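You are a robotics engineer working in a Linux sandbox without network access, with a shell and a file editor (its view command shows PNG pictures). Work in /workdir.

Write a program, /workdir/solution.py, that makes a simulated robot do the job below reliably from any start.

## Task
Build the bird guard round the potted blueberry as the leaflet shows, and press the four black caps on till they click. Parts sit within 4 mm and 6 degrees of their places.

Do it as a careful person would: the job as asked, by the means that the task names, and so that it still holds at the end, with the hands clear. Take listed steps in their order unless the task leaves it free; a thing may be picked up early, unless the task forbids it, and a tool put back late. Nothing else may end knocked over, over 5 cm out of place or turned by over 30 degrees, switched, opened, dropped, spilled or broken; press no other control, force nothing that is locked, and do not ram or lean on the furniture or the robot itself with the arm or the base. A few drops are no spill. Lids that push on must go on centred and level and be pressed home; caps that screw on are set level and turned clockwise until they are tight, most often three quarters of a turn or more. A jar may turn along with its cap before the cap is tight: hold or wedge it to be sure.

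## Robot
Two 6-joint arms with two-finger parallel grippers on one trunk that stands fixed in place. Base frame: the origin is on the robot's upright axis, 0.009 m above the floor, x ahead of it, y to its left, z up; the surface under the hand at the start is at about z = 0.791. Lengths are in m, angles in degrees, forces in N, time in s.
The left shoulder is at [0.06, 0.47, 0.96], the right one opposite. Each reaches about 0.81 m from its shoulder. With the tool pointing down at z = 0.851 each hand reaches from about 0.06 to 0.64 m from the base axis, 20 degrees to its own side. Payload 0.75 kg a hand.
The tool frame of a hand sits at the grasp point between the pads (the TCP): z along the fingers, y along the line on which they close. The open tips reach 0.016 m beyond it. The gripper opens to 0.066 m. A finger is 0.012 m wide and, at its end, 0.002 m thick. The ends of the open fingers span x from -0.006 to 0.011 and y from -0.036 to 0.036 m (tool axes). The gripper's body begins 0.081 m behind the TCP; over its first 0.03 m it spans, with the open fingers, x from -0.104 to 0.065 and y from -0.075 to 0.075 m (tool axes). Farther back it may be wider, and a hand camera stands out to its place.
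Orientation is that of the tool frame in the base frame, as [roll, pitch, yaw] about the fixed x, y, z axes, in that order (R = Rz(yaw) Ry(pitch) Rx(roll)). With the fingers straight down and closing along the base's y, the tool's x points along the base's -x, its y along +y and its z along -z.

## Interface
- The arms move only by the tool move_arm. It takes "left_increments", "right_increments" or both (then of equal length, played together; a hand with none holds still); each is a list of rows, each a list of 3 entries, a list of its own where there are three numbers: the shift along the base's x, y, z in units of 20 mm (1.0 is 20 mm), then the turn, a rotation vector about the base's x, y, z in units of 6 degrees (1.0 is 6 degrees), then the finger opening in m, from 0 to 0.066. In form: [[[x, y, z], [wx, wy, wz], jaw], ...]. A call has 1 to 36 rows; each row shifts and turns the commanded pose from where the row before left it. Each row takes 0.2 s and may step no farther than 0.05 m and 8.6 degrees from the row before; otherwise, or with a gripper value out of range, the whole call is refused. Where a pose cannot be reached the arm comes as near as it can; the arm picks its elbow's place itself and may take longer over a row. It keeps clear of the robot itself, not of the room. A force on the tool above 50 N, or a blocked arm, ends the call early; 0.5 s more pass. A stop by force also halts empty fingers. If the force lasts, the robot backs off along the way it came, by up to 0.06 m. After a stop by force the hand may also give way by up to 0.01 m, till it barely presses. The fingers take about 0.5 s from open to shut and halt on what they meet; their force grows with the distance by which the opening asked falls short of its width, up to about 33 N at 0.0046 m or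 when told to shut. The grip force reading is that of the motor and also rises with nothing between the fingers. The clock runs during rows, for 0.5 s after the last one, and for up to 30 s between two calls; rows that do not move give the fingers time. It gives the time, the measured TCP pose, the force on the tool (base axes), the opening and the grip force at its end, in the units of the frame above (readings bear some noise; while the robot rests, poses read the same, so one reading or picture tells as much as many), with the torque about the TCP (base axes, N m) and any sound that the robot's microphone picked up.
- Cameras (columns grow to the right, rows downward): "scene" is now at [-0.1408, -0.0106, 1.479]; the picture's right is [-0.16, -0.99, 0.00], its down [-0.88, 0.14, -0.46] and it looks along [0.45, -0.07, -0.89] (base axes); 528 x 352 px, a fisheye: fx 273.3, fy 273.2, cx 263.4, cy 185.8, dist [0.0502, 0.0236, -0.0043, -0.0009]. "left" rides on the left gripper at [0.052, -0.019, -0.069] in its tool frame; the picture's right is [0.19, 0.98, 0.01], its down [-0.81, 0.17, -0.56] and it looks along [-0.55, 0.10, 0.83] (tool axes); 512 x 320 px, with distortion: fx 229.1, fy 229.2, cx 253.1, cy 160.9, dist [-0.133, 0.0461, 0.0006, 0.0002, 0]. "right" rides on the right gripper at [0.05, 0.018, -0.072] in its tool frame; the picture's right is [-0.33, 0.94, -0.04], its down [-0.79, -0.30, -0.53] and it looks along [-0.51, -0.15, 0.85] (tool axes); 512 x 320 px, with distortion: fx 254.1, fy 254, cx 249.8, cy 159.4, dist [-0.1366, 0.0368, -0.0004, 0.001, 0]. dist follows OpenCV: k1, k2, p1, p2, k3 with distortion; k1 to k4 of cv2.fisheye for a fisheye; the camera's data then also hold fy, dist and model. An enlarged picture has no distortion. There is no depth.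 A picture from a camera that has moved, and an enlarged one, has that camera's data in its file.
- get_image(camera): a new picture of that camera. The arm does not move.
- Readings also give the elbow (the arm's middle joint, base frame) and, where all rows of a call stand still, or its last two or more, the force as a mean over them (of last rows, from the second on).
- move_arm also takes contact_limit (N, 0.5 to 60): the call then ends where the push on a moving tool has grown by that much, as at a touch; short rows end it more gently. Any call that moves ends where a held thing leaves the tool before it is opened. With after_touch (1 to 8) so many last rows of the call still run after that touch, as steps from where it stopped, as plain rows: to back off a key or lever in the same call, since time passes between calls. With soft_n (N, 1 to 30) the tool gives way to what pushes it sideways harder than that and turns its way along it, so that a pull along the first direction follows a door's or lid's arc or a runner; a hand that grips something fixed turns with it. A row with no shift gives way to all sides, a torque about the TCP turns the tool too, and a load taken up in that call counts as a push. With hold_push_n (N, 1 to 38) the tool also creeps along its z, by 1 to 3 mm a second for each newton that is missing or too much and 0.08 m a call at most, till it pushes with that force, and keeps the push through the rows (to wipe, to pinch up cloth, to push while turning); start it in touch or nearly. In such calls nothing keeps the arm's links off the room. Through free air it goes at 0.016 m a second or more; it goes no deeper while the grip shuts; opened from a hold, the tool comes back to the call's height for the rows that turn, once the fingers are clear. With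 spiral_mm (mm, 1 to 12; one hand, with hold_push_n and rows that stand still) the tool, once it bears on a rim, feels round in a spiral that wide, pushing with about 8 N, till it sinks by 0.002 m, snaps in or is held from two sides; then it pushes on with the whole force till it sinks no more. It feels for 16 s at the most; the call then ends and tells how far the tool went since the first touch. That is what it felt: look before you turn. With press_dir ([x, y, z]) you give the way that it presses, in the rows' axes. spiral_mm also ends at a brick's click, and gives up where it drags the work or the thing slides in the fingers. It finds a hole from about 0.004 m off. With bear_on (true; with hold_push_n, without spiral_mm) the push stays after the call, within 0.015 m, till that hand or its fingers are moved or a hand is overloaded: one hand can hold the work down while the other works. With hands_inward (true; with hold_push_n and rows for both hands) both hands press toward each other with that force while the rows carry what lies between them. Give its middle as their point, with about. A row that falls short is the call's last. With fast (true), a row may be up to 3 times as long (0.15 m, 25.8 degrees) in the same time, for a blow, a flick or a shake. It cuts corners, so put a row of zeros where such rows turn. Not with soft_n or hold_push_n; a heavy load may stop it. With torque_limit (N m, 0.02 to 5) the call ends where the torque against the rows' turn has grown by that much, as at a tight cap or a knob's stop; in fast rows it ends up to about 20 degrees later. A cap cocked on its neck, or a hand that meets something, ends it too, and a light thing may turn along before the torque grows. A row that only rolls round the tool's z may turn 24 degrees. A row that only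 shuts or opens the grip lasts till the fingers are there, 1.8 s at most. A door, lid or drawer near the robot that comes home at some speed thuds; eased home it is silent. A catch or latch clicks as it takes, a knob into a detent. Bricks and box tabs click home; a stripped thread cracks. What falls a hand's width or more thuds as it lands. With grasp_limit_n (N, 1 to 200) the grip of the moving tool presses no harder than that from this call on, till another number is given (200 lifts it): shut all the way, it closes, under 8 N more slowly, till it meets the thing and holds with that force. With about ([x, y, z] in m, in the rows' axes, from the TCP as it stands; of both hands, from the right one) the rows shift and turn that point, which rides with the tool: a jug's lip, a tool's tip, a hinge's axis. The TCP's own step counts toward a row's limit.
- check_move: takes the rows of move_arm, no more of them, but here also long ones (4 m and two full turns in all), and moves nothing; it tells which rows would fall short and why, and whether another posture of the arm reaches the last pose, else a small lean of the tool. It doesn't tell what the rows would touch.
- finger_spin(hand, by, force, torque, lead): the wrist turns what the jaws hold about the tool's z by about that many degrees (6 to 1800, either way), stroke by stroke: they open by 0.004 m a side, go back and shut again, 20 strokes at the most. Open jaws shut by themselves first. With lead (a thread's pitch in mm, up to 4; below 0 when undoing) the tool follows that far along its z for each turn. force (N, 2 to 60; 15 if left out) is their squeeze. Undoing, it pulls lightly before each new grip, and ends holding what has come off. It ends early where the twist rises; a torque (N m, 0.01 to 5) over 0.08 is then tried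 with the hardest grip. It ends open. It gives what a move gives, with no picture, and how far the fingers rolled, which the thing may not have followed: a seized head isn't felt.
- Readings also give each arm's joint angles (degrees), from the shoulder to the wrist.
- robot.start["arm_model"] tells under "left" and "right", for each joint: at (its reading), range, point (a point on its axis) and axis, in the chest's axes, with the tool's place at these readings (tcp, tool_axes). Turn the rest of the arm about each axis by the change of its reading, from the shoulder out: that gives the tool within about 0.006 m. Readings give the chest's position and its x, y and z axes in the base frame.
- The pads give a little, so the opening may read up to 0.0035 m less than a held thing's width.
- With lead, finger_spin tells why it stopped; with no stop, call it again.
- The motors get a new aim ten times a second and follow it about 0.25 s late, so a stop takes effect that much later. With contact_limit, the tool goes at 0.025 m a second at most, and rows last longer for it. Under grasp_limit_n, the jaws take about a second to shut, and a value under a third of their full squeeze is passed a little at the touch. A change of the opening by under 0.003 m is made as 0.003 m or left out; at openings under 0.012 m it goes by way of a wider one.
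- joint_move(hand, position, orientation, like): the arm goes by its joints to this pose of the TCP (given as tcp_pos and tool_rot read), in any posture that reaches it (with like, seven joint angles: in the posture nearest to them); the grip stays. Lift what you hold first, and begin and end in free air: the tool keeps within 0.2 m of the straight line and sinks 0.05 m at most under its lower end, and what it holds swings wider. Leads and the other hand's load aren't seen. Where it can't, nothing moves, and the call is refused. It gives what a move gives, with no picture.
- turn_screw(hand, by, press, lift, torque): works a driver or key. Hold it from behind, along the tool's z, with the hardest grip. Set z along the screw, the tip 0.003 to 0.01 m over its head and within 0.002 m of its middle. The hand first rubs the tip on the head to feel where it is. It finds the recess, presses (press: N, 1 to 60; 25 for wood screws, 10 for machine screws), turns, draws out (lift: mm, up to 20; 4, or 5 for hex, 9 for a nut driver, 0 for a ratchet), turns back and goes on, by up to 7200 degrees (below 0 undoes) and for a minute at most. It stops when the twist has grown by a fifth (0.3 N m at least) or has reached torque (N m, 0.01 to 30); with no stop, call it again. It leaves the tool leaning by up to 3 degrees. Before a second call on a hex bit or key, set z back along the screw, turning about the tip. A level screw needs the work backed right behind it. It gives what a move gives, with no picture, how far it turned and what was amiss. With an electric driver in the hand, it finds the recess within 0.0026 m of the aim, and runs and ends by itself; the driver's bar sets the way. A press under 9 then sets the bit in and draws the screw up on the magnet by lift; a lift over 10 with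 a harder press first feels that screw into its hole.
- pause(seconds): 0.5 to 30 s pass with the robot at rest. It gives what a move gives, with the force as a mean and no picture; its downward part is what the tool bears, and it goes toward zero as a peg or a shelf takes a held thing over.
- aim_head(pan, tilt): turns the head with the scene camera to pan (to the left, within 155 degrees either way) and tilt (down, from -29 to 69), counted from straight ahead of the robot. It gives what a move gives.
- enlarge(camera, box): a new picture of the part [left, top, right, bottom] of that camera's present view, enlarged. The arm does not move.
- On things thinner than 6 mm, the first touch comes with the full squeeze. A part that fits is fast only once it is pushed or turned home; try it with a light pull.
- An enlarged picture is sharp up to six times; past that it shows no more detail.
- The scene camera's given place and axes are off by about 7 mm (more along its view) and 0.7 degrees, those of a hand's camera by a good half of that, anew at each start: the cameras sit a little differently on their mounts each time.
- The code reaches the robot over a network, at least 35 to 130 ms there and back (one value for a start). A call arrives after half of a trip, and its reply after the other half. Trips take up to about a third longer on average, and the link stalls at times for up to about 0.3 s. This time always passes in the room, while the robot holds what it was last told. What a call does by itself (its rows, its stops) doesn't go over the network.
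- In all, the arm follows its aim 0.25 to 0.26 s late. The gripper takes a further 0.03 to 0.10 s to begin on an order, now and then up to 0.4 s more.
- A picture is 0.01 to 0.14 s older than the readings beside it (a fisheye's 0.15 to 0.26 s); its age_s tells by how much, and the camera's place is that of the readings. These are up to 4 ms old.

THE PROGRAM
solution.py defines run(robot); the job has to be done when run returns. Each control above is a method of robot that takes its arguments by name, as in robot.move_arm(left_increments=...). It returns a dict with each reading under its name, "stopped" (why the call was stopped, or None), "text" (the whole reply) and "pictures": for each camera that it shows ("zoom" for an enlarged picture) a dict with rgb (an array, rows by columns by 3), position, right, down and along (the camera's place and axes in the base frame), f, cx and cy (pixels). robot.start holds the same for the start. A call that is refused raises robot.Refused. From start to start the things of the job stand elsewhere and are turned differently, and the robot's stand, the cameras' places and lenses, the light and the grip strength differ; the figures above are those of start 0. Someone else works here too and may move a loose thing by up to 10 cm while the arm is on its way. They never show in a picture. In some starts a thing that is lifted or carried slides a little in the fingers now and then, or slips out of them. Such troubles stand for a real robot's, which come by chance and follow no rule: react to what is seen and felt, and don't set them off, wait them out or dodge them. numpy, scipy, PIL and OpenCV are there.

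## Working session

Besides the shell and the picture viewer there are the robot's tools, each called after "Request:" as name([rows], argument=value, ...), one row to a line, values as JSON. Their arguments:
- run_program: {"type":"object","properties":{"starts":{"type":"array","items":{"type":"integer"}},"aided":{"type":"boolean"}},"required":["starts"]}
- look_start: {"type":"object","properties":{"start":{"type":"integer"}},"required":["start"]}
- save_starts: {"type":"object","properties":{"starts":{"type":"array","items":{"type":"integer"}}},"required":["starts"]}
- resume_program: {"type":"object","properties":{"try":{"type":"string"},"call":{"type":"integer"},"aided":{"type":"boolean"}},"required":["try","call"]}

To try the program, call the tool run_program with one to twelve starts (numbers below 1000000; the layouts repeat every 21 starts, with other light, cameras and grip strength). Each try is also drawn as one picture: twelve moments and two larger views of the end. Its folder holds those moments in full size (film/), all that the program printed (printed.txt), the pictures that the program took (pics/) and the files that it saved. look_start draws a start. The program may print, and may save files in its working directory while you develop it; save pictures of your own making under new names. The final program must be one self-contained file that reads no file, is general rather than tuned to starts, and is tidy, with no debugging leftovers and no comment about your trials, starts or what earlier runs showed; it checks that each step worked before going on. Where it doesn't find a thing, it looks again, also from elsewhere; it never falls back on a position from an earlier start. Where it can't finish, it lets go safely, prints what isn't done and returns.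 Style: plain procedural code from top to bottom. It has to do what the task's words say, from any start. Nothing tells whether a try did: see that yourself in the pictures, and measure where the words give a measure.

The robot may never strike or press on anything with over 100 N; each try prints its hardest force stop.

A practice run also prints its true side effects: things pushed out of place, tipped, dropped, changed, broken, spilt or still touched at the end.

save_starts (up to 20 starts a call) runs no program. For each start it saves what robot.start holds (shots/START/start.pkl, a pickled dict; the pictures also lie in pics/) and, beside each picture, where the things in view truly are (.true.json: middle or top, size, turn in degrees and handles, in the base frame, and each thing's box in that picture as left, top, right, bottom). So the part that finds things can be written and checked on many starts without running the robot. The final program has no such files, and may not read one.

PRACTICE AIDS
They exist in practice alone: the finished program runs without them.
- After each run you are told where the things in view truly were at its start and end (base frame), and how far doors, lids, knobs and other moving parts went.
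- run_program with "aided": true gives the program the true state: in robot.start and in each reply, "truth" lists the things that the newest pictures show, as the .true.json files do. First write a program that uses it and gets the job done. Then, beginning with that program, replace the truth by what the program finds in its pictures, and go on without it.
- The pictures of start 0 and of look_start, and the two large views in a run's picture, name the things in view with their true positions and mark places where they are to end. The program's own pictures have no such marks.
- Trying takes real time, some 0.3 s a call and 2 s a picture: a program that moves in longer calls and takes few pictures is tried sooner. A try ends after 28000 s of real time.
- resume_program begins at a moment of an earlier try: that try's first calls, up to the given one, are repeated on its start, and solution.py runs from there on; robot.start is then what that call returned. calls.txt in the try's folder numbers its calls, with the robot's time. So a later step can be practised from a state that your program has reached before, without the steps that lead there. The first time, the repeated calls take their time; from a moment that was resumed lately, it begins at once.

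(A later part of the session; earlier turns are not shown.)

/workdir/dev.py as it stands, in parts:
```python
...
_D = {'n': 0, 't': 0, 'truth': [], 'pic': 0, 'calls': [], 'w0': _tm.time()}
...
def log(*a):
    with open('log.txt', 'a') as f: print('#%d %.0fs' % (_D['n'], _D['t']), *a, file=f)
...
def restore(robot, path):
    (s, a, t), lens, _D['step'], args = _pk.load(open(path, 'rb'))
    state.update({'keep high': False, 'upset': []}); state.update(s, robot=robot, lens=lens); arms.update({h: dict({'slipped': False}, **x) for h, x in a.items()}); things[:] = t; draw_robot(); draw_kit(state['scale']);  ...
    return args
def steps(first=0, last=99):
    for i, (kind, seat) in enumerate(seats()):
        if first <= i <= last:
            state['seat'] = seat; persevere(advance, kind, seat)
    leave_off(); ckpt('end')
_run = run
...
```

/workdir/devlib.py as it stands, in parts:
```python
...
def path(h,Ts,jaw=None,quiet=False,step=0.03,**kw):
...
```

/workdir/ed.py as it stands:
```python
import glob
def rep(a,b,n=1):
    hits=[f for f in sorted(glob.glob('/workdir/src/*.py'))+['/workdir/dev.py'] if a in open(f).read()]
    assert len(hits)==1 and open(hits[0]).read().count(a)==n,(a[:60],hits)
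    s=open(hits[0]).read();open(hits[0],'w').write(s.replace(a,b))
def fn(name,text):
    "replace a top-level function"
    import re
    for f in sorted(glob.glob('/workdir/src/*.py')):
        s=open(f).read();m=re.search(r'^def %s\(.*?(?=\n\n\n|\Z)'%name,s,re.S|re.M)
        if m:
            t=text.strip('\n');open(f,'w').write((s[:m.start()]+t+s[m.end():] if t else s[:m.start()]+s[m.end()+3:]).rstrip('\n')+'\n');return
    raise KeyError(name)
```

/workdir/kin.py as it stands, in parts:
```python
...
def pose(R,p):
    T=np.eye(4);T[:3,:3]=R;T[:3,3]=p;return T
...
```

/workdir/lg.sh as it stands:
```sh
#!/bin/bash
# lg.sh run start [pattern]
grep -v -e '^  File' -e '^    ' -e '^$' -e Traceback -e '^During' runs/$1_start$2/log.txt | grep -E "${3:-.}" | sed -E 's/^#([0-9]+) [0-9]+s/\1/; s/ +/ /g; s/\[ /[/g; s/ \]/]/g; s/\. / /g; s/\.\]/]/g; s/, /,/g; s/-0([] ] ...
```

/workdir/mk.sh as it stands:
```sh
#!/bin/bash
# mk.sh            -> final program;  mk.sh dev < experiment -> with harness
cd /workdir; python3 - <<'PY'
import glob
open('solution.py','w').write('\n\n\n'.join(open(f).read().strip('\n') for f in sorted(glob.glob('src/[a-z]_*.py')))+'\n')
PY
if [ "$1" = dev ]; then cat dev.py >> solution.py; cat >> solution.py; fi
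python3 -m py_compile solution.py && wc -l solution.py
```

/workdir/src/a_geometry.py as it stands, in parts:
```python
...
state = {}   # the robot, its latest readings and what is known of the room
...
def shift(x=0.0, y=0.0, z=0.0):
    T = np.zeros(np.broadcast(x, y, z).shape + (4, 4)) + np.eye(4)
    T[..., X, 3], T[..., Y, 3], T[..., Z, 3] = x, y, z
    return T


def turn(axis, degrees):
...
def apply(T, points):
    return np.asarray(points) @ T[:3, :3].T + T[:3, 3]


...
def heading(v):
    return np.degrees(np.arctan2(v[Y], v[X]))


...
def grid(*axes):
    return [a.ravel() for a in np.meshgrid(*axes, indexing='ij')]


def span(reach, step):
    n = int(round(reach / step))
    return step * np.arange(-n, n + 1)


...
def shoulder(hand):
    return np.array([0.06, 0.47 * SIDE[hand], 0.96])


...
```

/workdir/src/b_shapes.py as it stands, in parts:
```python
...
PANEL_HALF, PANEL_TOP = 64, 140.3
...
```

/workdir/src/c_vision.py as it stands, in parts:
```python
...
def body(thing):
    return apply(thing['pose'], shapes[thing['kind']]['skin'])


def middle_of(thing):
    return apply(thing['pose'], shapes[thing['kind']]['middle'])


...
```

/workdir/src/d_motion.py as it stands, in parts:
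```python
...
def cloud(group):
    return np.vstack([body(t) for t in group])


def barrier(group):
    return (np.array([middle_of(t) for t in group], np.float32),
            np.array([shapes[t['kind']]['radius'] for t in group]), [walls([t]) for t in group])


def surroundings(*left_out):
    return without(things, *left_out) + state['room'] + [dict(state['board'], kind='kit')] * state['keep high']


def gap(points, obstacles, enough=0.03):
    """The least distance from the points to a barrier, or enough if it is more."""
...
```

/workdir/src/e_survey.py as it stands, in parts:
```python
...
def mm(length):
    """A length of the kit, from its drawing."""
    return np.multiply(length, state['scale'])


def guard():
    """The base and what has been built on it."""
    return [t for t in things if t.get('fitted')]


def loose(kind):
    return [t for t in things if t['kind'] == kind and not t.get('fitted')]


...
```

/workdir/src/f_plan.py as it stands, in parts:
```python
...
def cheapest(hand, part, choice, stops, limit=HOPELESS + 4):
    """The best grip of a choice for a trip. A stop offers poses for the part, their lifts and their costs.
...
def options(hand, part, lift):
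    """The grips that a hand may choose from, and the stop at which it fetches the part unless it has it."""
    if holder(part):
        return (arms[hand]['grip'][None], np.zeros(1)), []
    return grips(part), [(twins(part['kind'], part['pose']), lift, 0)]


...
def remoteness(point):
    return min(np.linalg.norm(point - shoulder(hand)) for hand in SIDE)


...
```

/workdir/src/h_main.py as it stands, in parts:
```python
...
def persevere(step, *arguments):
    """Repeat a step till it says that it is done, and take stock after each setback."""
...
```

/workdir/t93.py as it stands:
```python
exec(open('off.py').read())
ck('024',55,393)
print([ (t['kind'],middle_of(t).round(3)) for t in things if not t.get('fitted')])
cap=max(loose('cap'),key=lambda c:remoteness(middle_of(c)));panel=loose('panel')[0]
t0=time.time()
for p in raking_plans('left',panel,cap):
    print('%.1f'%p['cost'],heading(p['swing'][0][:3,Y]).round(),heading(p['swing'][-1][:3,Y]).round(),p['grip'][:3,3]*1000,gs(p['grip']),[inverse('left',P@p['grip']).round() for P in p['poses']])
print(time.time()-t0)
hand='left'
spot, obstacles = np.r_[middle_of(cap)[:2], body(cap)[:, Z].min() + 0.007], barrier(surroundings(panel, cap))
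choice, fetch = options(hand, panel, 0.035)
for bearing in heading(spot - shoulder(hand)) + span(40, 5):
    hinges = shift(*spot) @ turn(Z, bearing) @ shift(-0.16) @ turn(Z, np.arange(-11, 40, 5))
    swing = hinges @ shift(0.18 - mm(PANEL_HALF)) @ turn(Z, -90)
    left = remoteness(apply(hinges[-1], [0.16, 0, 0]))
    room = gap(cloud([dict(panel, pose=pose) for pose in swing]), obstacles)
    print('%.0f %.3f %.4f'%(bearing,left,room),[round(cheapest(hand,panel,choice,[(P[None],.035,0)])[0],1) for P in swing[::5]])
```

View /workdir/v/m.png

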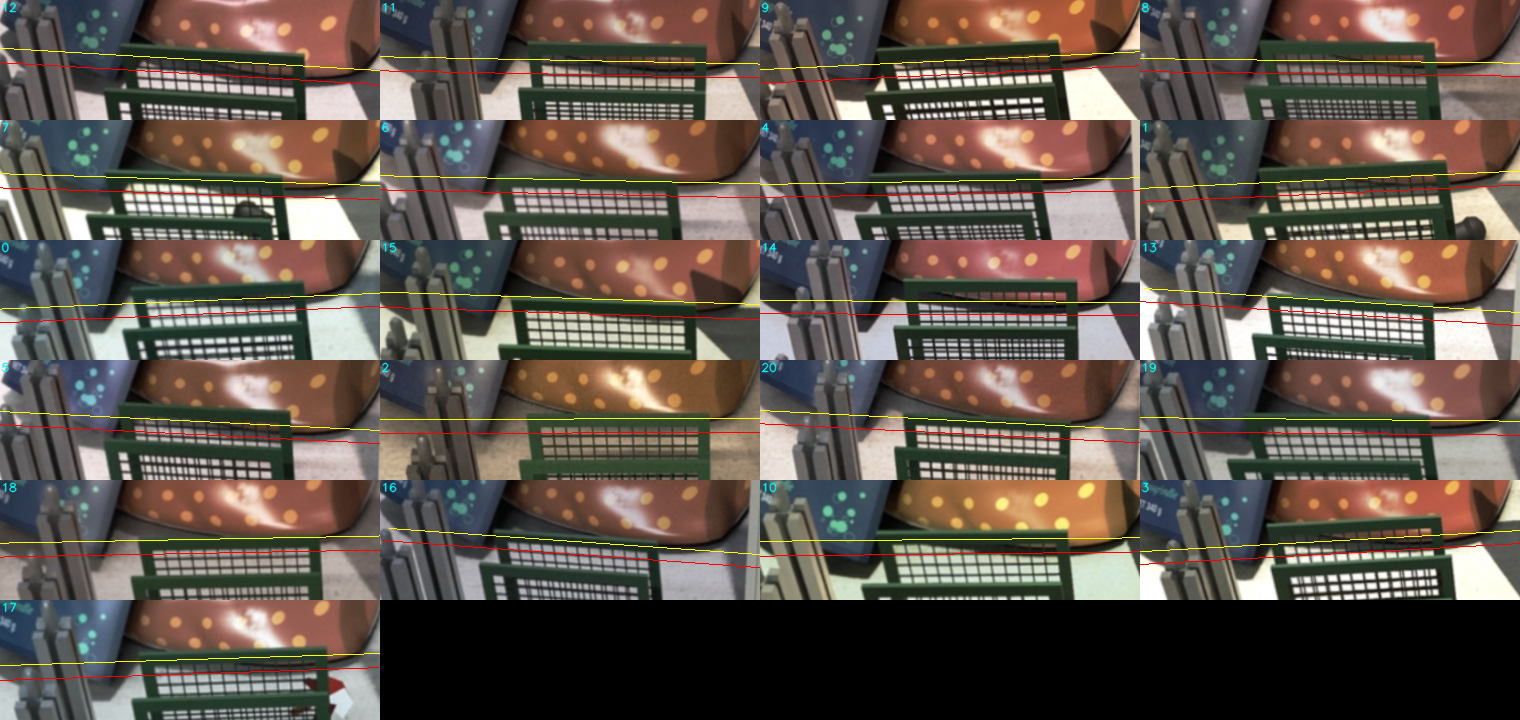

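```bash
cd /workdir && cat > /tmp/e3.py <<'EOF'
import sys; sys.path.insert(0,'/workdir')
from ed import *
fn('raking_plans','''
def raking_plans(hand, panel, cap, radius=0.25):
    """Ways to swing a panel like a door, upright and just above the bench, so that it pushes the cap nearer."""
    spot, obstacles = np.r_[middle_of(cap)[:2], body(cap)[:, Z].min() + 0.007], barrier(surroundings(panel, cap))
    choice, fetch = options(hand, panel, 0.035)
    for bearing, way in zip(*grid(heading(spot - shoulder(hand)) + span(45, 3), (-1, 1))):
        hinges = shift(*spot) @ turn(Z, bearing) @ shift(-radius) @ turn(Z, way * np.linspace(-7, 33, 11))
        swing = hinges @ shift(radius + 0.02 - mm(PANEL_HALF)) @ turn(Z, -90)
        gain = remoteness(spot) - remoteness(apply(hinges[-1], [radius, 0, 0]))
        room = gap(cloud([dict(panel, pose=pose) for pose in swing]), obstacles)
        if gain > 0.03 and room > -0.006:
            cost, g, poses = cheapest(hand, panel, choice, fetch + [(pose[None], 0.035, 0) for pose in swing[::5]])
            if poses:
                yield {'cost': cost - 40 * gain - 200 * room, 'hand': hand, 'grip': choice[0][g], 'poses': poses,
                       'part': panel, 'swing': swing}
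''')
EOF
python3 /tmp/e3.py; sed -i '/^hand=/,$d' t93.py; python3 t93.py; ./mk.sh dev <<'EOF'
def experiment(robot):
    restore(robot, '/workdir/runs/024_start55/ck/393.pkl'); _D['patience'] = 4
    state.setdefault('in vain', []); state.setdefault('searches', 0)
    persevere(rake_caps, state['seat'])
    log('caps', [middle_of(c) * 1000 for c in loose('cap')])
    steps(9, 9); log('END', len(guard()))
EOF
```

```text
[('board', array([ 0.46, -0.1 ,  0.81])), ('roof', array([ 0.49, -0.34,  0.82])), ('panel', array([0.6 , 0.09, 0.88])), ('scarer', array([ 0.52, -0.22,  0.84])), ('cap', array([0.41, 0.05, 0.82])), ('cap', array([0.44, 0.27, 0.81])), ('cap', array([0.32, 0.18, 0.81])), ('cap', array([0.73, 0.03, 0.81]))]
0.8 -32.0 8.0 [ -0.   -58.52 138.76] t55 h90 [array([ 16.,  56.,  38.,  55.,  79., -89.]), array([ 38.,  44.,  62., -15.,  21.,  17.]), array([ 38.,  44.,  61., -45.,  31.,  57.]), array([ 39.,  45.,  60., -55.,  47.,  76.])]
0.3 -29.0 11.0 [ -0.   -58.52 138.76] t55 h90 [array([ 16.,  56.,  38.,  55.,  79., -89.]), array([ 39.,  45.,  60., -23.,  23.,  27.]), array([ 40.,  45.,  59., -48.,  35.,  61.]), array([ 40.,  46.,  58., -56.,  51.,  78.])]
-0.5 -26.0 14.0 [ -0.   -22.67 136.69] t85 h90 [array([  16.,   63.,   42.,   88.,   79., -107.]), array([  41.,   54.,   62., -143.,   25.,  147.]), array([  41.,   55.,   61., -115.,   39.,  124.]), array([  41.,   55.,   59., -101.,   57.,  116.])]
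-1.1 -23.0 17.0 [ -0.   -40.53 136.69] t85 h90 [array([  14.,   62.,   44.,   88.,   81., -108.]), array([  42.,   52.,   67., -137.,   30.,  143.]), array([  44.,   53.,   64., -112.,   45.,  124.]), array([ 44.,  55.,  60., -98.,  62., 116.])]
-1.4 -20.0 20.0 [ -0.   -60.38 136.69] t85 h90 [array([  12.,   62.,   46.,   87.,   83., -108.]), array([  45.,   50.,   71., -132.,   35.,  140.]), array([  46.,   52.,   67., -109.,   50.,  123.]), array([ 47.,  55.,  60., -95.,  68., 115.])]
-0.8 -17.0 23.0 [ -0.   -59.88 137.48] t75 h90 [array([  13.,   58.,   45.,   77.,   80., -103.]), array([  46.,   49.,   65., -102.,   29.,  112.]), array([ 47.,  51.,  60., -89.,  48., 105.]), array([ 48.,  55.,  53., -81.,  68., 104.])]
1.0672926902770996
2501 solution.py
```

Request:
resume_program(try="024_start55", call=393, aided=true)

```text
start 55: the program ran to its end; ended at 722 s after 61 calls; force stops 0; side effects: none; picture: runs/036_start55/film.png
truly, at the start (base frame, m): grooved post middle [0.606, 0.208, 0.902], turned 84.0 degrees; mesh panel middle [0.597, 0.093, 0.878], turned -96.0 degrees; grooved post middle [0.537, 0.215, 0.902], turned 84.0 degrees; mesh panel middle [0.549, 0.098, 0.878], turned -96.0 degrees; grooved post middle [0.467, 0.222, 0.902], turned 84.0 degrees; mesh panel middle [0.501, 0.103, 0.878], turned -96.0 degrees; grooved post middle [0.398, 0.229, 0.902], turned 84.0 degrees; mesh panel middle [0.457, 0.107, 0.878], turned -96.0 degrees; little saucer middle [0.354, -0.211, 0.817], turned -96.0 degrees; potted blueberry middle [0.334, -0.394, 0.882], turned -59.0 degrees; mesh roof middle [0.491, -0.332, 0.824], turned -96.0 degrees; bird scarer middle [0.522, -0.214, 0.844], turned -96.0 degrees; post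 cap middle [0.408, 0.057, 0.82], turned 159.0 degrees; post cap middle [0.443, 0.281, 0.808], turned 30.0 degrees; post cap middle [0.319, 0.181, 0.808], turned -112.0 degrees; guard board middle [0.465, -0.087, 0.813], turned -96.0 degrees
truly, at the end (base frame, m): grooved post middle [0.424, -0.01, 0.908], turned 77.0 degrees; mesh panel middle [0.408, -0.079, 0.909], turned -103.0 degrees; grooved post middle [0.528, -0.177, 0.908], turned 77.0 degrees; mesh panel middle [0.544, -0.11, 0.909], turned -103.0 degrees; grooved post middle [0.392, -0.145, 0.908], turned 77.0 degrees; mesh panel middle [0.461, -0.161, 0.909], turned 167.0 degrees; grooved post middle [0.56, -0.042, 0.908], turned 77.0 degrees; mesh panel middle [0.493, -0.027, 0.909], turned -13.0 degrees; little saucer middle [0.476, -0.094, 0.822], turned 161.0 degrees; potted blueberry middle [0.475, -0.096, 0.891], turned 7.0 degrees; mesh roof middle [0.491, -0.332, 0.824], turned -96.0 degrees; bird scarer middle [0.522, -0.214, 0.844], turned -96.0 degrees; post cap middle [0.408, 0.057, 0.82], turned 159.0 degrees; post cap middle [0.443, 0.281, 0.808], turned 30.0 degrees; post cap middle [0.319, 0.181, 0.808], turned -112.0 degrees; post cap middle [0.713, 0.181, 0.808], turned -10.0 degrees
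```

```bash
cd /workdir && ./lg.sh 036 55 | head -30
```

```text
393 CKPT step 9 (array([[-1 ,0 ,0 ,-0.1],
396 match cap sl 0.68 [1.1 0.7 -0.8 0.2 0.4 -3.2] err [0.9 -7.3 -0.1] lean 82.8/84
400 match panel slr 0.76 [0.4 -0.5 -0.2 -0.1 -0.1 0.1] err [2.2 -4.9 -0.4] lean 1.7/1
403 took left panel True width 2.7 24.1 [-0.7 -0.1 -0.5 0.2 -0.1 0]
407 match panel slr 0.79 [1.5 0.2 -2.9 -0.5 -0.6 -0.2] err [2.4 -3.8 -3.3] lean 2.7/2
420 caps [array([407.9,52.7,820.5]),array([441.7,274.3,808.6]),array([319 ,177 ,808.6]),array([711.6,173 ,808.7])]
420 CKPT step 9 ('panel',) wall 981 cpu 21
420 plan left hand over 1.8 grip [-0.7 -59.1 139.7] t85 [[46,13,99,105,46,-115]]
426 match panel slr 0.69 [0.6 8.5 -3.1 2.9 0 0.2] err [0.4 0.8 -3] lean 2.8/4
430 took right panel True width 2.7 23.9 [-0.2 0.5 -2 0 0.1 -0.1]
432 plan right seat 0.1 grip [-0.2 -0.7 137.5] t35 [[41,15,93,28,46,-50]]
432 CKPT seat_part wall 1033 cpu 22
439 match panel slr 0.75 [-0.8 1.1 0 0.2 0.3 -0.3] 
439 to seat [1.2 -1 -172.8 -0.1 0.1 0.1] base [0.2 0 0 0] err [1.2 0.3 -3.4] lean 0.2/1
445 match panel slr 0.69 [-1.1 0 2 0.3 0.4 0] 
445 to seat [-0.3 -0.4 -129.8 -0.4 -0.3 -0.2] base [-0.4 -0.1 0 -0.2] err [0 -0.6 -1.3] lean 0.5/1
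452 match panel slr 0.59 [-0.1 -0.3 -1.8 -0.2 0.1 0.2] 
452 to seat [0.1 0.7 2.1 0.5 -0.3 0] base [0.5 0.1 0 0.2] err [1.1 -1.7 -2.3] lean 0.5/0
454 CKPT end wall 1126 cpu 25
454 END 11
```

View /workdir/runs/036_start55/film.png

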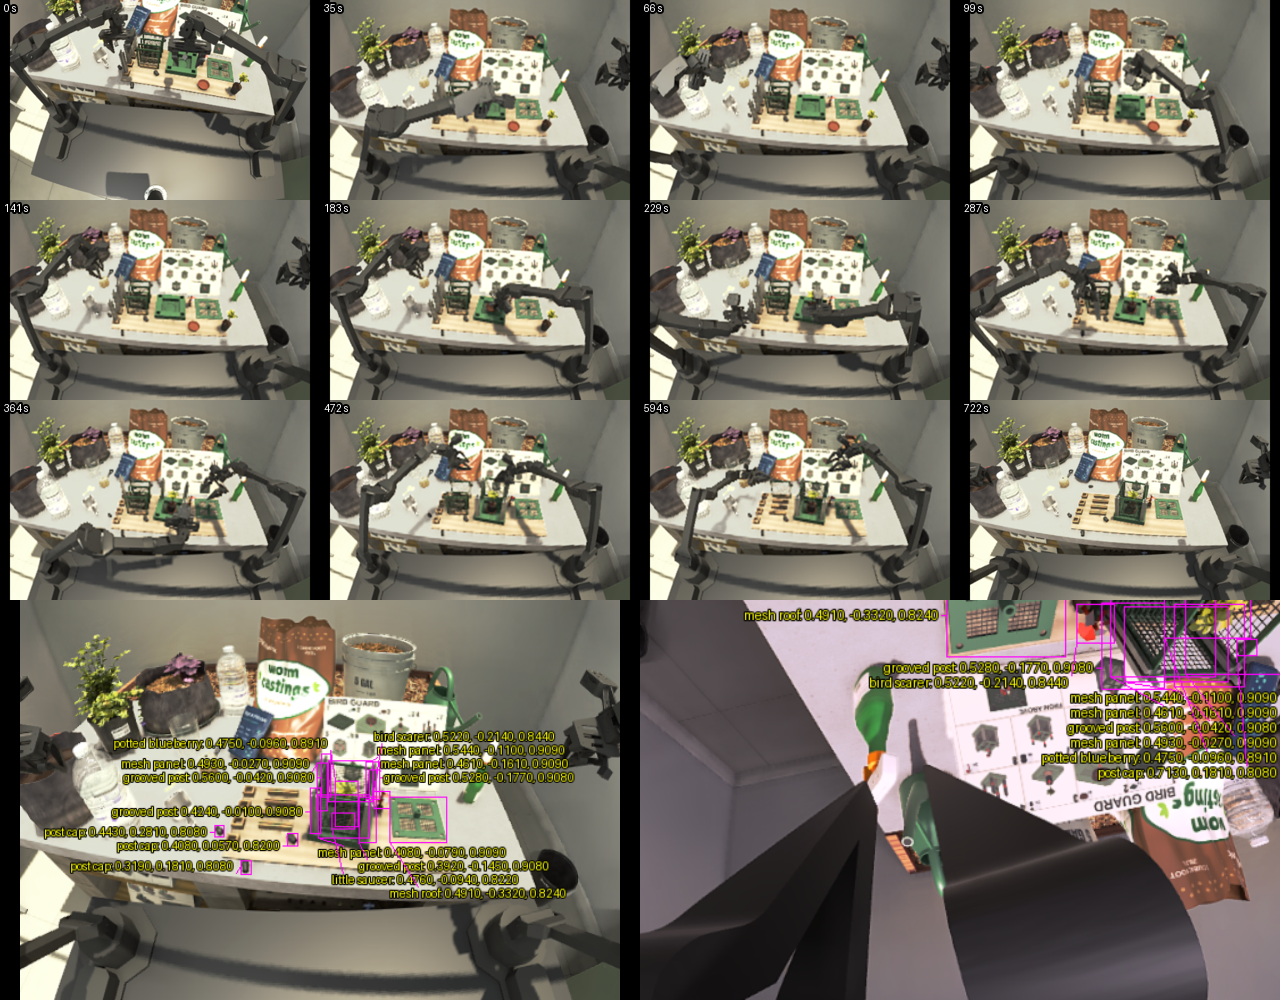

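```bash
cd /workdir && cp -r src old/src_037 && ./mk.sh dev <<'EOF'
def experiment(robot):
    _run(robot); log('END', len(guard()))
EOF
```

```text
2497 solution.py
```

Request:
run_program(starts=[202,212,213,214,215,216,217,218,219,220,221,222], aided=true)

```text
start 202: the program ran to its end; ended at 1097 s after 692 calls; force stops 0; side effects: none; picture: runs/037_start202/film.png
truly, at the start (base frame, m): grooved post middle [0.606, 0.208, 0.902], turned 84.0 degrees; mesh panel middle [0.597, 0.093, 0.878], turned -96.0 degrees; grooved post middle [0.537, 0.215, 0.902], turned 84.0 degrees; mesh panel middle [0.553, 0.098, 0.878], turned -96.0 degrees; grooved post middle [0.467, 0.222, 0.902], turned 84.0 degrees; mesh panel middle [0.501, 0.103, 0.878], turned -96.0 degrees; grooved post middle [0.398, 0.229, 0.902], turned 84.0 degrees; mesh panel middle [0.453, 0.108, 0.878], turned -96.0 degrees; little saucer middle [0.354, -0.211, 0.817], turned -96.0 degrees; potted blueberry middle [0.334, -0.394, 0.882], turned -59.0 degrees; mesh roof middle [0.491, -0.332, 0.824], turned -96.0 degrees; bird scarer middle [0.522, -0.214, 0.844], turned -96.0 degrees; post cap middle [0.408, 0.057, 0.82], turned 159.0 degrees; post cap middle [0.451, 0.285, 0.808], turned 29.0 degrees; post cap middle [0.314, 0.184, 0.808], turned 172.0 degrees; part-used water bottle middle [0.466, 0.634, 0.959], turned -153.0 degrees
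truly, at the end (base frame, m): grooved post middle [0.44, -0.014, 0.908], turned 84.0 degrees; mesh panel middle [0.433, -0.083, 0.909], turned -96.0 degrees; grooved post middle [0.425, -0.153, 0.908], turned 84.0 degrees; grooved post middle [0.564, -0.167, 0.908], turned -96.0 degrees; mesh panel middle [0.571, -0.099, 0.909], turned -96.0 degrees; grooved post middle [0.578, -0.028, 0.908], turned -6.0 degrees; mesh panel middle [0.494, -0.16, 0.909], turned 174.0 degrees; little saucer middle [0.501, -0.091, 0.823], turned -20.0 degrees; potted blueberry middle [0.502, -0.092, 0.891], turned 5.0 degrees; mesh roof middle [0.502, -0.089, 0.997], turned -96.0 degrees; bird scarer middle [0.503, -0.089, 1.023], turned -97.0 degrees; post cap middle [0.564, -0.167, 1.002], turned -168.0 degrees; post cap middle [0.425, -0.153, 1.002], turned 145.0 degrees; post cap middle [0.578, -0.028, 1.002], turned 114.0 degrees; post cap middle [0.44, -0.014, 1.002], turned 52.0 degrees; bottle cap middle [0.466, 0.634, 1.117], turned -153.0 degrees
Setback: the cap has turned in the fingers.
The bird guard is built, and all four caps have clicked.

start 212: the simulator could not run this start; take another

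start 213: the simulator could not run this start; take another

start 214: the program ran to its end; ended at 1063 s after 659 calls; force stops 0; side effects: myco pouch was pushed out of place; picture: runs/037_start214/film.png
truly, at the start (base frame, m): grooved post middle [0.601, 0.34, 0.91], turned 90.0 degrees; mesh panel middle [0.608, 0.223, 0.886], turned -90.0 degrees; grooved post middle [0.53, 0.34, 0.91], turned 90.0 degrees; mesh panel middle [0.559, 0.223, 0.886], turned -90.0 degrees; grooved post middle [0.459, 0.34, 0.91], turned -86.0 degrees; mesh panel middle [0.51, 0.222, 0.886], turned -90.0 degrees; grooved post middle [0.388, 0.339, 0.91], turned 90.0 degrees; mesh panel middle [0.458, 0.222, 0.886], turned -90.0 degrees; little saucer middle [0.39, -0.112, 0.824], turned -90.0 degrees; potted blueberry middle [0.389, -0.221, 0.89], turned -90.0 degrees; mesh roof middle [0.542, -0.221, 0.831], turned -90.0 degrees; bird scarer middle [0.56, -0.097, 0.852], turned -90.0 degrees; post cap middle [0.458, 0.406, 0.814], turned -61.0 degrees; post cap middle [0.754, 0.34, 0.815], turned 21.0 degrees; post cap middle [0.369, 0.381, 0.814], turned -7.0 degrees; guard board middle [0.489, 0.025, 0.819], turned -90.0 degrees
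truly, at the end (base frame, m): grooved post middle [0.418, 0.1, 0.916], turned -172.0 degrees; mesh panel middle [0.429, 0.028, 0.918], turned -82.0 degrees; grooved post middle [0.558, 0.12, 0.916], turned 98.0 degrees; mesh panel middle [0.568, 0.05, 0.918], turned -82.0 degrees; grooved post middle [0.438, -0.041, 0.916], turned -82.0 degrees; mesh panel middle [0.508, -0.03, 0.918], turned -172.0 degrees; grooved post middle [0.579, -0.021, 0.916], turned -82.0 degrees; mesh panel middle [0.489, 0.11, 0.918], turned 8.0 degrees; little saucer middle [0.498, 0.04, 0.829], turned -72.0 degrees; potted blueberry middle [0.497, 0.039, 0.9], turned -41.0 degrees; mesh roof middle [0.498, 0.04, 1.007], turned 8.0 degrees; bird scarer middle [0.498, 0.04, 1.034], turned -83.0 degrees; post cap middle [0.579, -0.021, 1.013], turned 117.0 degrees; post cap middle [0.438, -0.041, 1.013], turned 148.0 degrees; post cap middle [0.418, 0.1, 1.013], turned 65.0 degrees; post cap middle [0.558, 0.12, 1.013], turned 123.0 degrees
The bird guard is built, and all four caps have clicked.

start 215: the simulator could not run this start; take another

start 216: the program ran to its end; ended at 1075 s after 678 calls; force stops 0; side effects: none; picture: runs/037_start216/film.png
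truly, at the start (base frame, m): grooved post middle [0.578, 0.27, 0.91], turned 88.0 degrees; mesh panel middle [0.577, 0.152, 0.886], turned -92.0 degrees; grooved post middle [0.507, 0.272, 0.91], turned 88.0 degrees; mesh panel middle [0.532, 0.154, 0.886], turned -92.0 degrees; grooved post middle [0.436, 0.274, 0.91], turned 88.0 degrees; mesh panel middle [0.48, 0.155, 0.886], turned -92.0 degrees; grooved post middle [0.365, 0.276, 0.91], turned -2.0 degrees; mesh panel middle [0.434, 0.157, 0.886], turned -92.0 degrees; little saucer middle [0.351, -0.174, 0.824], turned -92.0 degrees; potted blueberry middle [0.346, -0.282, 0.89], turned -92.0 degrees; mesh roof middle [0.498, -0.288, 0.831], turned -92.0 degrees; bird scarer middle [0.521, -0.165, 0.852], turned -92.0 degrees; post cap middle [0.415, 0.332, 0.815], turned -170.0 degrees; guard board middle [0.454, -0.04, 0.819], turned -92.0 degrees; guard base middle [0.492, -0.042, 0.831], turned -92.0 degrees
truly, at the end (base frame, m): grooved post middle [0.405, 0.04, 0.916], turned 170.0 degrees; mesh panel middle [0.451, -0.111, 0.918], turned 170.0 degrees; grooved post middle [0.521, -0.123, 0.916], turned 80.0 degrees; mesh panel middle [0.475, 0.028, 0.918], turned -10.0 degrees; grooved post middle [0.381, -0.099, 0.916], turned 80.0 degrees; mesh panel middle [0.533, -0.053, 0.918], turned -100.0 degrees; grooved post middle [0.545, 0.016, 0.916], turned -10.0 degrees; mesh panel middle [0.393, -0.029, 0.918], turned -100.0 degrees; little saucer middle [0.464, -0.041, 0.829], turned 103.0 degrees; potted blueberry middle [0.462, -0.041, 0.9], turned -41.0 degrees; mesh roof middle [0.465, -0.041, 1.007], turned -100.0 degrees; bird scarer middle [0.465, -0.041, 1.033], turned -102.0 degrees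; post cap middle [0.381, -0.099, 1.013], turned 138.0 degrees; post cap middle [0.545, 0.016, 1.013], turned 79.0 degrees; post cap middle [0.521, -0.123, 1.013], turned 176.0 degrees; post cap middle [0.405, 0.04, 1.013], turned -156.0 degrees
truly, parts that move: small spray bottle trigger turns from 0 (shut) to 20 (open) degrees: -0 at the start, -0 to -0 on the way, -0 at the end
The bird guard is built, and all four caps have clicked.

start 217: the program ran to its end; ended at 1085 s after 678 calls; force stops 0; side effects: none; picture: runs/037_start217/film.png
truly, at the start (base frame, m): grooved post middle [0.569, 0.324, 0.907], turned 88.0 degrees; mesh panel middle [0.568, 0.204, 0.882], turned -92.0 degrees; grooved post middle [0.496, 0.327, 0.907], turned -92.0 degrees; mesh panel middle [0.516, 0.206, 0.882], turned -92.0 degrees; grooved post middle [0.423, 0.33, 0.907], turned 91.0 degrees; mesh panel middle [0.466, 0.208, 0.882], turned -92.0 degrees; grooved post middle [0.351, 0.333, 0.907], turned 88.0 degrees; mesh panel middle [0.416, 0.21, 0.882], turned -92.0 degrees; little saucer middle [0.332, -0.128, 0.818], turned -92.0 degrees; potted blueberry middle [0.288, -0.318, 0.886], turned 113.0 degrees; mesh roof middle [0.482, -0.246, 0.825], turned -92.0 degrees; bird scarer middle [0.506, -0.121, 0.847], turned -92.0 degrees; post cap middle [0.628, 0.269, 0.809], turned -70.0 degrees; post cap middle [0.267, 0.321, 0.809], turned 108.0 degrees; post cap middle [0.26, 0.154, 0.809], turned -134.0 degrees; post cap middle [0.66, 0.211, 0.809], turned 125.0 degrees
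truly, at the end (base frame, m): grooved post middle [0.534, 0.069, 0.913], turned 170.0 degrees; mesh panel middle [0.521, -0.004, 0.914], turned -100.0 degrees; grooved post middle [0.509, -0.074, 0.913], turned -100.0 degrees; mesh panel middle [0.439, -0.062, 0.914], turned -9.0 degrees; grooved post middle [0.391, 0.093, 0.913], turned 170.0 degrees; mesh panel middle [0.462, 0.08, 0.914], turned -10.0 degrees; grooved post middle [0.366, -0.05, 0.913], turned 170.0 degrees; mesh panel middle [0.379, 0.02, 0.914], turned -100.0 degrees; little saucer middle [0.45, 0.009, 0.824], turned -39.0 degrees; potted blueberry middle [0.45, 0.012, 0.896], turned -177.0 degrees; mesh roof middle [0.451, 0.011, 1.005], turned -9.0 degrees; bird scarer middle [0.451, 0.011, 1.033], turned -102.0 degrees; post cap middle [0.366, -0.05, 1.012], turned 141.0 degrees; post cap middle [0.534, 0.069, 1.012], turned 100.0 degrees; post cap middle [0.509, -0.074, 1.012], turned 160.0 degrees; post cap middle [0.391, 0.093, 1.012], turned 43.0 degrees
The bird guard is built, and all four caps have clicked.

start 218: the simulator could not run this start; take another

start 219: the program ran to its end; ended at 1067 s after 685 calls; force stops 0; side effects: none; picture: runs/037_start219/film.png
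truly, at the start (base frame, m): grooved post middle [0.567, 0.342, 0.914], turned 97.0 degrees; mesh panel middle [0.583, 0.222, 0.889], turned -86.0 degrees; grooved post middle [0.494, 0.336, 0.914], turned 94.0 degrees; mesh panel middle [0.533, 0.219, 0.889], turned -86.0 degrees; grooved post middle [0.421, 0.331, 0.914], turned 94.0 degrees; mesh panel middle [0.482, 0.215, 0.889], turned -86.0 degrees; grooved post middle [0.349, 0.326, 0.914], turned 94.0 degrees; mesh panel middle [0.432, 0.211, 0.889], turned -86.0 degrees; little saucer middle [0.384, -0.136, 0.825], turned -86.0 degrees; potted blueberry middle [0.391, -0.247, 0.893], turned -86.0 degrees; mesh roof middle [0.547, -0.236, 0.833], turned -86.0 degrees; bird scarer middle [0.557, -0.109, 0.854], turned -86.0 degrees; post cap middle [0.349, 0.036, 0.828], turned 84.0 degrees; post cap middle [0.288, 0.129, 0.816], turned 141.0 degrees; post cap middle [0.301, -0.125, 0.816], turned 134.0 degrees; post cap middle [0.283, 0.275, 0.816], turned -46.0 degrees
truly, at the end (base frame, m): grooved post middle [0.543, 0.112, 0.92], turned 102.0 degrees; mesh panel middle [0.557, 0.041, 0.922], turned -78.0 degrees; grooved post middle [0.429, -0.06, 0.92], turned 102.0 degrees; mesh panel middle [0.5, -0.046, 0.922], turned -168.0 degrees; grooved post middle [0.4, 0.082, 0.92], turned -168.0 degrees; mesh panel middle [0.473, 0.097, 0.922], turned 12.0 degrees; grooved post middle [0.572, -0.031, 0.92], turned -78.0 degrees; mesh panel middle [0.414, 0.01, 0.922], turned -78.0 degrees; little saucer middle [0.487, 0.025, 0.831], turned 137.0 degrees; potted blueberry middle [0.483, 0.024, 0.903], turned -34.0 degrees; mesh roof middle [0.486, 0.025, 1.013], turned 11.0 degrees; bird scarer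 middle [0.487, 0.025, 1.04], turned -80.0 degrees; post cap middle [0.543, 0.112, 1.019], turned 104.0 degrees; post cap middle [0.429, -0.06, 1.019], turned 105.0 degrees; post cap middle [0.572, -0.031, 1.019], turned -97.0 degrees; post cap middle [0.4, 0.082, 1.019], turned -125.0 degrees
Setback: the right arm was stopped (stopped in row 8 (right hand): the held thing left the tool; the commanded pose is now the measured one).
Setback: the right arm was stopped (stopped in row 8 (right hand): the held thing left the tool; the commanded pose is now the measured one).
The bird guard is built, and all four caps have clicked.

start 220: the simulator could not run this start; take another

start 221: the program ran to its end; ended at 1129 s after 680 calls; force stops 0; side effects: none; picture: runs/037_start221/film.png
truly, at the start (base frame, m): grooved post middle [0.611, 0.157, 0.918], turned 88.0 degrees; mesh panel middle [0.613, 0.036, 0.893], turned -92.0 degrees; grooved post middle [0.538, 0.16, 0.918], turned 88.0 degrees; mesh panel middle [0.56, 0.038, 0.893], turned -92.0 degrees; grooved post middle [0.465, 0.163, 0.918], turned 88.0 degrees; mesh panel middle [0.512, 0.04, 0.893], turned -92.0 degrees; grooved post middle [0.392, 0.166, 0.918], turned 88.0 degrees; mesh panel middle [0.461, 0.043, 0.893], turned -92.0 degrees; little saucer middle [0.372, -0.297, 0.829], turned -92.0 degrees; potted blueberry middle [0.366, -0.408, 0.898], turned -92.0 degrees; mesh roof middle [0.523, -0.415, 0.837], turned -92.0 degrees; bird scarer middle [0.315, -0.056, 0.846], turned 178.0 degrees; post cap middle [0.427, 0.047, 0.833], turned 142.0 degrees; post cap middle [0.29, -0.232, 0.82], turned 176.0 degrees; post cap middle [0.378, -0.063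, 0.833], turned 150.0 degrees; post cap middle [0.312, 0.071, 0.824], turned 145.0 degrees
truly, at the end (base frame, m): grooved post middle [0.424, -0.089, 0.924], turned 81.0 degrees; mesh panel middle [0.413, -0.16, 0.926], turned -99.0 degrees; grooved post middle [0.4, -0.233, 0.924], turned -9.0 degrees; mesh panel middle [0.496, -0.101, 0.926], turned 171.0 degrees; grooved post middle [0.544, -0.256, 0.924], turned -9.0 degrees; mesh panel middle [0.557, -0.184, 0.926], turned -99.0 degrees; grooved post middle [0.568, -0.112, 0.924], turned 81.0 degrees; mesh panel middle [0.473, -0.244, 0.926], turned 171.0 degrees; little saucer middle [0.484, -0.172, 0.835], turned -152.0 degrees; potted blueberry middle [0.482, -0.174, 0.907], turned -41.0 degrees; mesh roof middle [0.486, -0.173, 1.018], turned -9.0 degrees; bird scarer middle [0.486, -0.172, 1.045], turned 140.0 degrees; post cap middle [0.4, -0.233, 1.024], turned 140.0 degrees; post cap middle [0.544, -0.256, 1.024], turned -67.0 degrees; post cap middle [0.424, -0.089, 1.024], turned 161.0 degrees; post cap middle [0.568, -0.112, 1.024], turned 147.0 degrees
The bird guard is built, and all four caps have clicked.

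start 222: the program ran to its end; ended at 1135 s after 666 calls; force stops 0; side effects: none; picture: runs/037_start222/film.png
truly, at the start (base frame, m): grooved post middle [0.59, 0.227, 0.918], turned 85.0 degrees; mesh panel middle [0.583, 0.104, 0.892], turned -95.0 degrees; grooved post middle [0.516, 0.233, 0.918], turned 85.0 degrees; mesh panel middle [0.532, 0.108, 0.892], turned -95.0 degrees; grooved post middle [0.442, 0.24, 0.918], turned 85.0 degrees; mesh panel middle [0.48, 0.113, 0.892], turned -95.0 degrees; grooved post middle [0.368, 0.246, 0.918], turned 82.0 degrees; mesh panel middle [0.429, 0.117, 0.892], turned -95.0 degrees; little saucer middle [0.328, -0.226, 0.827], turned -95.0 degrees; potted blueberry middle [0.317, -0.339, 0.897], turned -95.0 degrees; mesh roof middle [0.476, -0.354, 0.835], turned -95.0 degrees; bird scarer middle [0.507, -0.227, 0.856], turned -95.0 degrees; post cap middle [0.329, 0.227, 0.83], turned 101.0 degrees; post cap middle [0.348, 0.034, 0.83], turned 158.0 degrees; post cap middle [0.274, 0.006, 0.818], turned 168.0 degrees; post cap middle [0.319, 0.154, 0.83], turned 29.0 degrees
truly, at the end (base frame, m): grooved post middle [0.4, 0.007, 0.924], turned 167.0 degrees; mesh panel middle [0.383, -0.064, 0.926], turned -103.0 degrees; grooved post middle [0.367, -0.138, 0.924], turned -13.0 degrees; mesh panel middle [0.529, -0.1, 0.926], turned -103.0 degrees; grooved post middle [0.512, -0.171, 0.924], turned -13.0 degrees; mesh panel middle [0.44, -0.154, 0.926], turned 168.0 degrees; grooved post middle [0.545, -0.026, 0.924], turned 77.0 degrees; mesh panel middle [0.473, -0.009, 0.926], turned -13.0 degrees; little saucer middle [0.456, -0.081, 0.833], turned -150.0 degrees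; potted blueberry middle [0.453, -0.08, 0.907], turned -48.0 degrees; mesh roof middle [0.456, -0.08, 1.019], turned -103.0 degrees; bird scarer middle [0.455, -0.08, 1.047], turned -104.0 degrees; post cap middle [0.4, 0.007, 1.026], turned 165.0 degrees; post cap middle [0.367, -0.138, 1.026], turned 143.0 degrees; post cap middle [0.512, -0.171, 1.026], turned 9.0 degrees; post cap middle [0.545, -0.026, 1.026], turned 96.0 degrees
Setback: the cap has turned in the fingers.
The bird guard is built, and all four caps have clicked.
```

```bash
cd /workdir && W=190 ./lg.sh 037 214 'cap|SETBACK|plan' | tail -52 | grep -v "match cap s[lr]* 0.[0-9]* \[.*\] $" ; ls runs/037_start214/o | grep -E "cap.jpg|survey.jpg" | tr '\n' ' '
```

```text
183 plan left hand over 2.6 grip [-0.2 0 73.9] t55 [[60,18,84,45,35,-57]]
195 plan right seat 0.6 grip [0.1 0.1 158.5] t55 [[50,47,47,-47,49,62]]
220 plan left seat 0.4 grip [0 0 157.5] t45 [[-2,12,103,48,71,-107],[45,35,65,35,47,-53]]
229 plan left seat 0.1 grip [0.2 0.3 158] t45 [[45,35,65,35,47,-53]]
250 plan left seat 0.3 grip [0 0 101.6] t45 [[-2,44,60,46,81,-101],[60,25,93,-53,56,98]]
259 plan left seat 0.4 grip [-0.1 -0.1 101.7] t45 [[60,25,93,-53,56,98]]
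278 plan left seat 2.3 grip [0 -40.3 141.4] t65 [[2,38,76,68,79,-108],[22,36,65,67,57,-87]]
291 plan left seat 2.3 grip [0 -40 140.6] t65 [[22,36,65,67,58,-86]]
318 plan left hand over 3.0 grip [0 -19.5 142.7] t35 [[13,26,80,37,71,-87],[42,4,92,29,62,-57]]
329 plan left hand over 3.1 grip [-0.2 -18.8 142.8] t35 [[42,4,92,29,62,-56]]
338 plan right seat 1.7 grip [0.8 -21.9 140.2] t65 [[59,28,78,-71,47,90]]
362 plan left seat 0.7 grip [0 -2.9 142] t55 [[11,18,103,63,64,-111],[55,24,82,-59,59,89]]
371 plan left seat 1.1 grip [-0.2 -3 143.6] t55 [[55,24,83,-59,59,90]]
403 plan left seat 0.9 grip [0 -2.9 142] t55 [[8,49,48,56,80,-90],[38,20,89,58,41,-79]]
413 plan left seat 0.8 grip [-0.1 -3.1 141.1] t55 [[38,20,89,58,42,-79]]
433 plan right seat 0.9 grip [-0.7 -1.2 27] t45 [[42,39,84,-56,54,105],[44,41,45,21,53,-31]]
442 plan right seat 0.7 grip [-1.9 -1.5 26.9] t46 [[45,40,48,21,51,-32]]
463 CKPT step 11 ('cap',) wall 1219 cpu 132
463 plan left seat 0.1 grip [-8.6 0 27.8] t75 [[9,10,128,12,41,94],[16,40,65,79,73,-101]]
466 match cap sl 0.69 [0.1 0.1 -0.3 0.7 0.2 -1.2] err [1.7 3 2.4] lean 82.4/84
469 took left cap True width 23.8 33.4 [0.7 -0.1 0.7 0 -0.2 0]
470 plan left seat 0.4 grip [-8 -0.1 28.5] t75 [[16,40,65,79,73,-101]]
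497 CKPT step 12 ('cap',) wall 1316 cpu 138
497 plan left seat 2.5 grip [-5.9 0 30.4] t55 [[18,14,129,-53,22,-115],[37,46,41,29,44,-36]]
499 match cap l 0.95 [0.2 -0.7 -0.1 -0.3 -0.5 -2.4] err [1.5 3.1 2.2] lean 83.1/84
502 took left cap True width 24.1 32.6 [0.7 0 -0.7 0 0.1 0]
503 plan left seat 1.0 grip [-5.2 0 29.7] t55 [[37,46,41,29,44,-36]]
537 CKPT step 13 ('cap',) wall 1429 cpu 144
545 plan left seat 1.0 grip [-4.2 0 31.2] t45 [[9,59,47,39,59,104],[59,30,63,-26,48,39]]
548 match cap sl 0.80 [-0.2 -0.1 -0.3 0.9 -0.1 3.5] err [3.1 5 1.5] lean 82.4/84
553 took left cap True width 24.1 32.6 [1.1 0.1 -0.6 -0.1 -0.1 0.2]
554 plan left seat 0.1 grip [-3.1 0.1 30.7] t45 [[59,31,63,-26,48,39]]
559 match cap lr 0.67 [0.7 -0.4 0.5 0 0 0] 
566 match cap lr 0.56 [-0.5 0.6 0.1 0.5 0.6 0] 
579 CKPT step 14 ('cap',) wall 1578 cpu 165
579 plan left put down 6.4 grip [-12.1 -3.7 14.8] t99 [[15,58,53,-39,30,60],[74,53,66,-70,50,104]]
581 match cap l 0.75 [-2.7 -0.3 -1 -1.7 -1.7 -4.9] err [-0.5 4.9 1.3] lean 80.3/83
585 took left cap True width 33.8 33.1 [-0.2 -0.1 0.9 0.3 0.1 -0.3]
586 plan left put down 2.1 grip [-12.2 -3.8 15.6] t99 [[74,53,66,-69,50,104]]
591 match cap lr 0.67 [0.1 -0.8 -0.6 0.3 0.1 0.5] err [4.4 3.2 1.2] lean 83.6/85
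594 plan right seat 0.2 grip [-8.6 0 27.8] t75 [[47,30,90,7,53,133],[72,41,62,-82,51,95]]
598 match cap sr 0.73 [0.8 -0.4 -0.5 -1.4 0.5 4.4] err [4.7 2.4 0.7] lean 82.1/84
601 took right cap True width 24.1 32.7 [-0.7 0.8 -0.8 -0.1 -0.1 0]
602 plan right seat 0.2 grip [-9.3 0.8 27] t75 [[72,41,62,-82,51,95]]
606 match cap lr 0.66 [0.5 0 -0.4 -0.7 0.7 0] 
614 match cap lr 0.65 [0.2 -0.2 -0.6 -0.1 -0.2 0] 
627 plan right seat 0.1 grip [3.2 0 66.6] t60 [[28,38,87,91,28,-110],[43,34,57,37,37,-45]]
636 plan right seat 0.2 grip [3.2 0.6 66.2] t59 [[43,34,57,36,37,-44]]
0065_survey.jpg 0403_survey.jpg 0466_cap.jpg 0477_cap.jpg 0484_cap.jpg 0499_cap.jpg 0510_cap.jpg 0521_cap.jpg 0545_survey.jpg 0548_cap.jpg 0559_cap.jpg 0566_cap.jpg 0581_cap.jpg 0591_cap.jpg 0598_cap.jpg 0606_cap.jpg 0614_cap.jpg 
```

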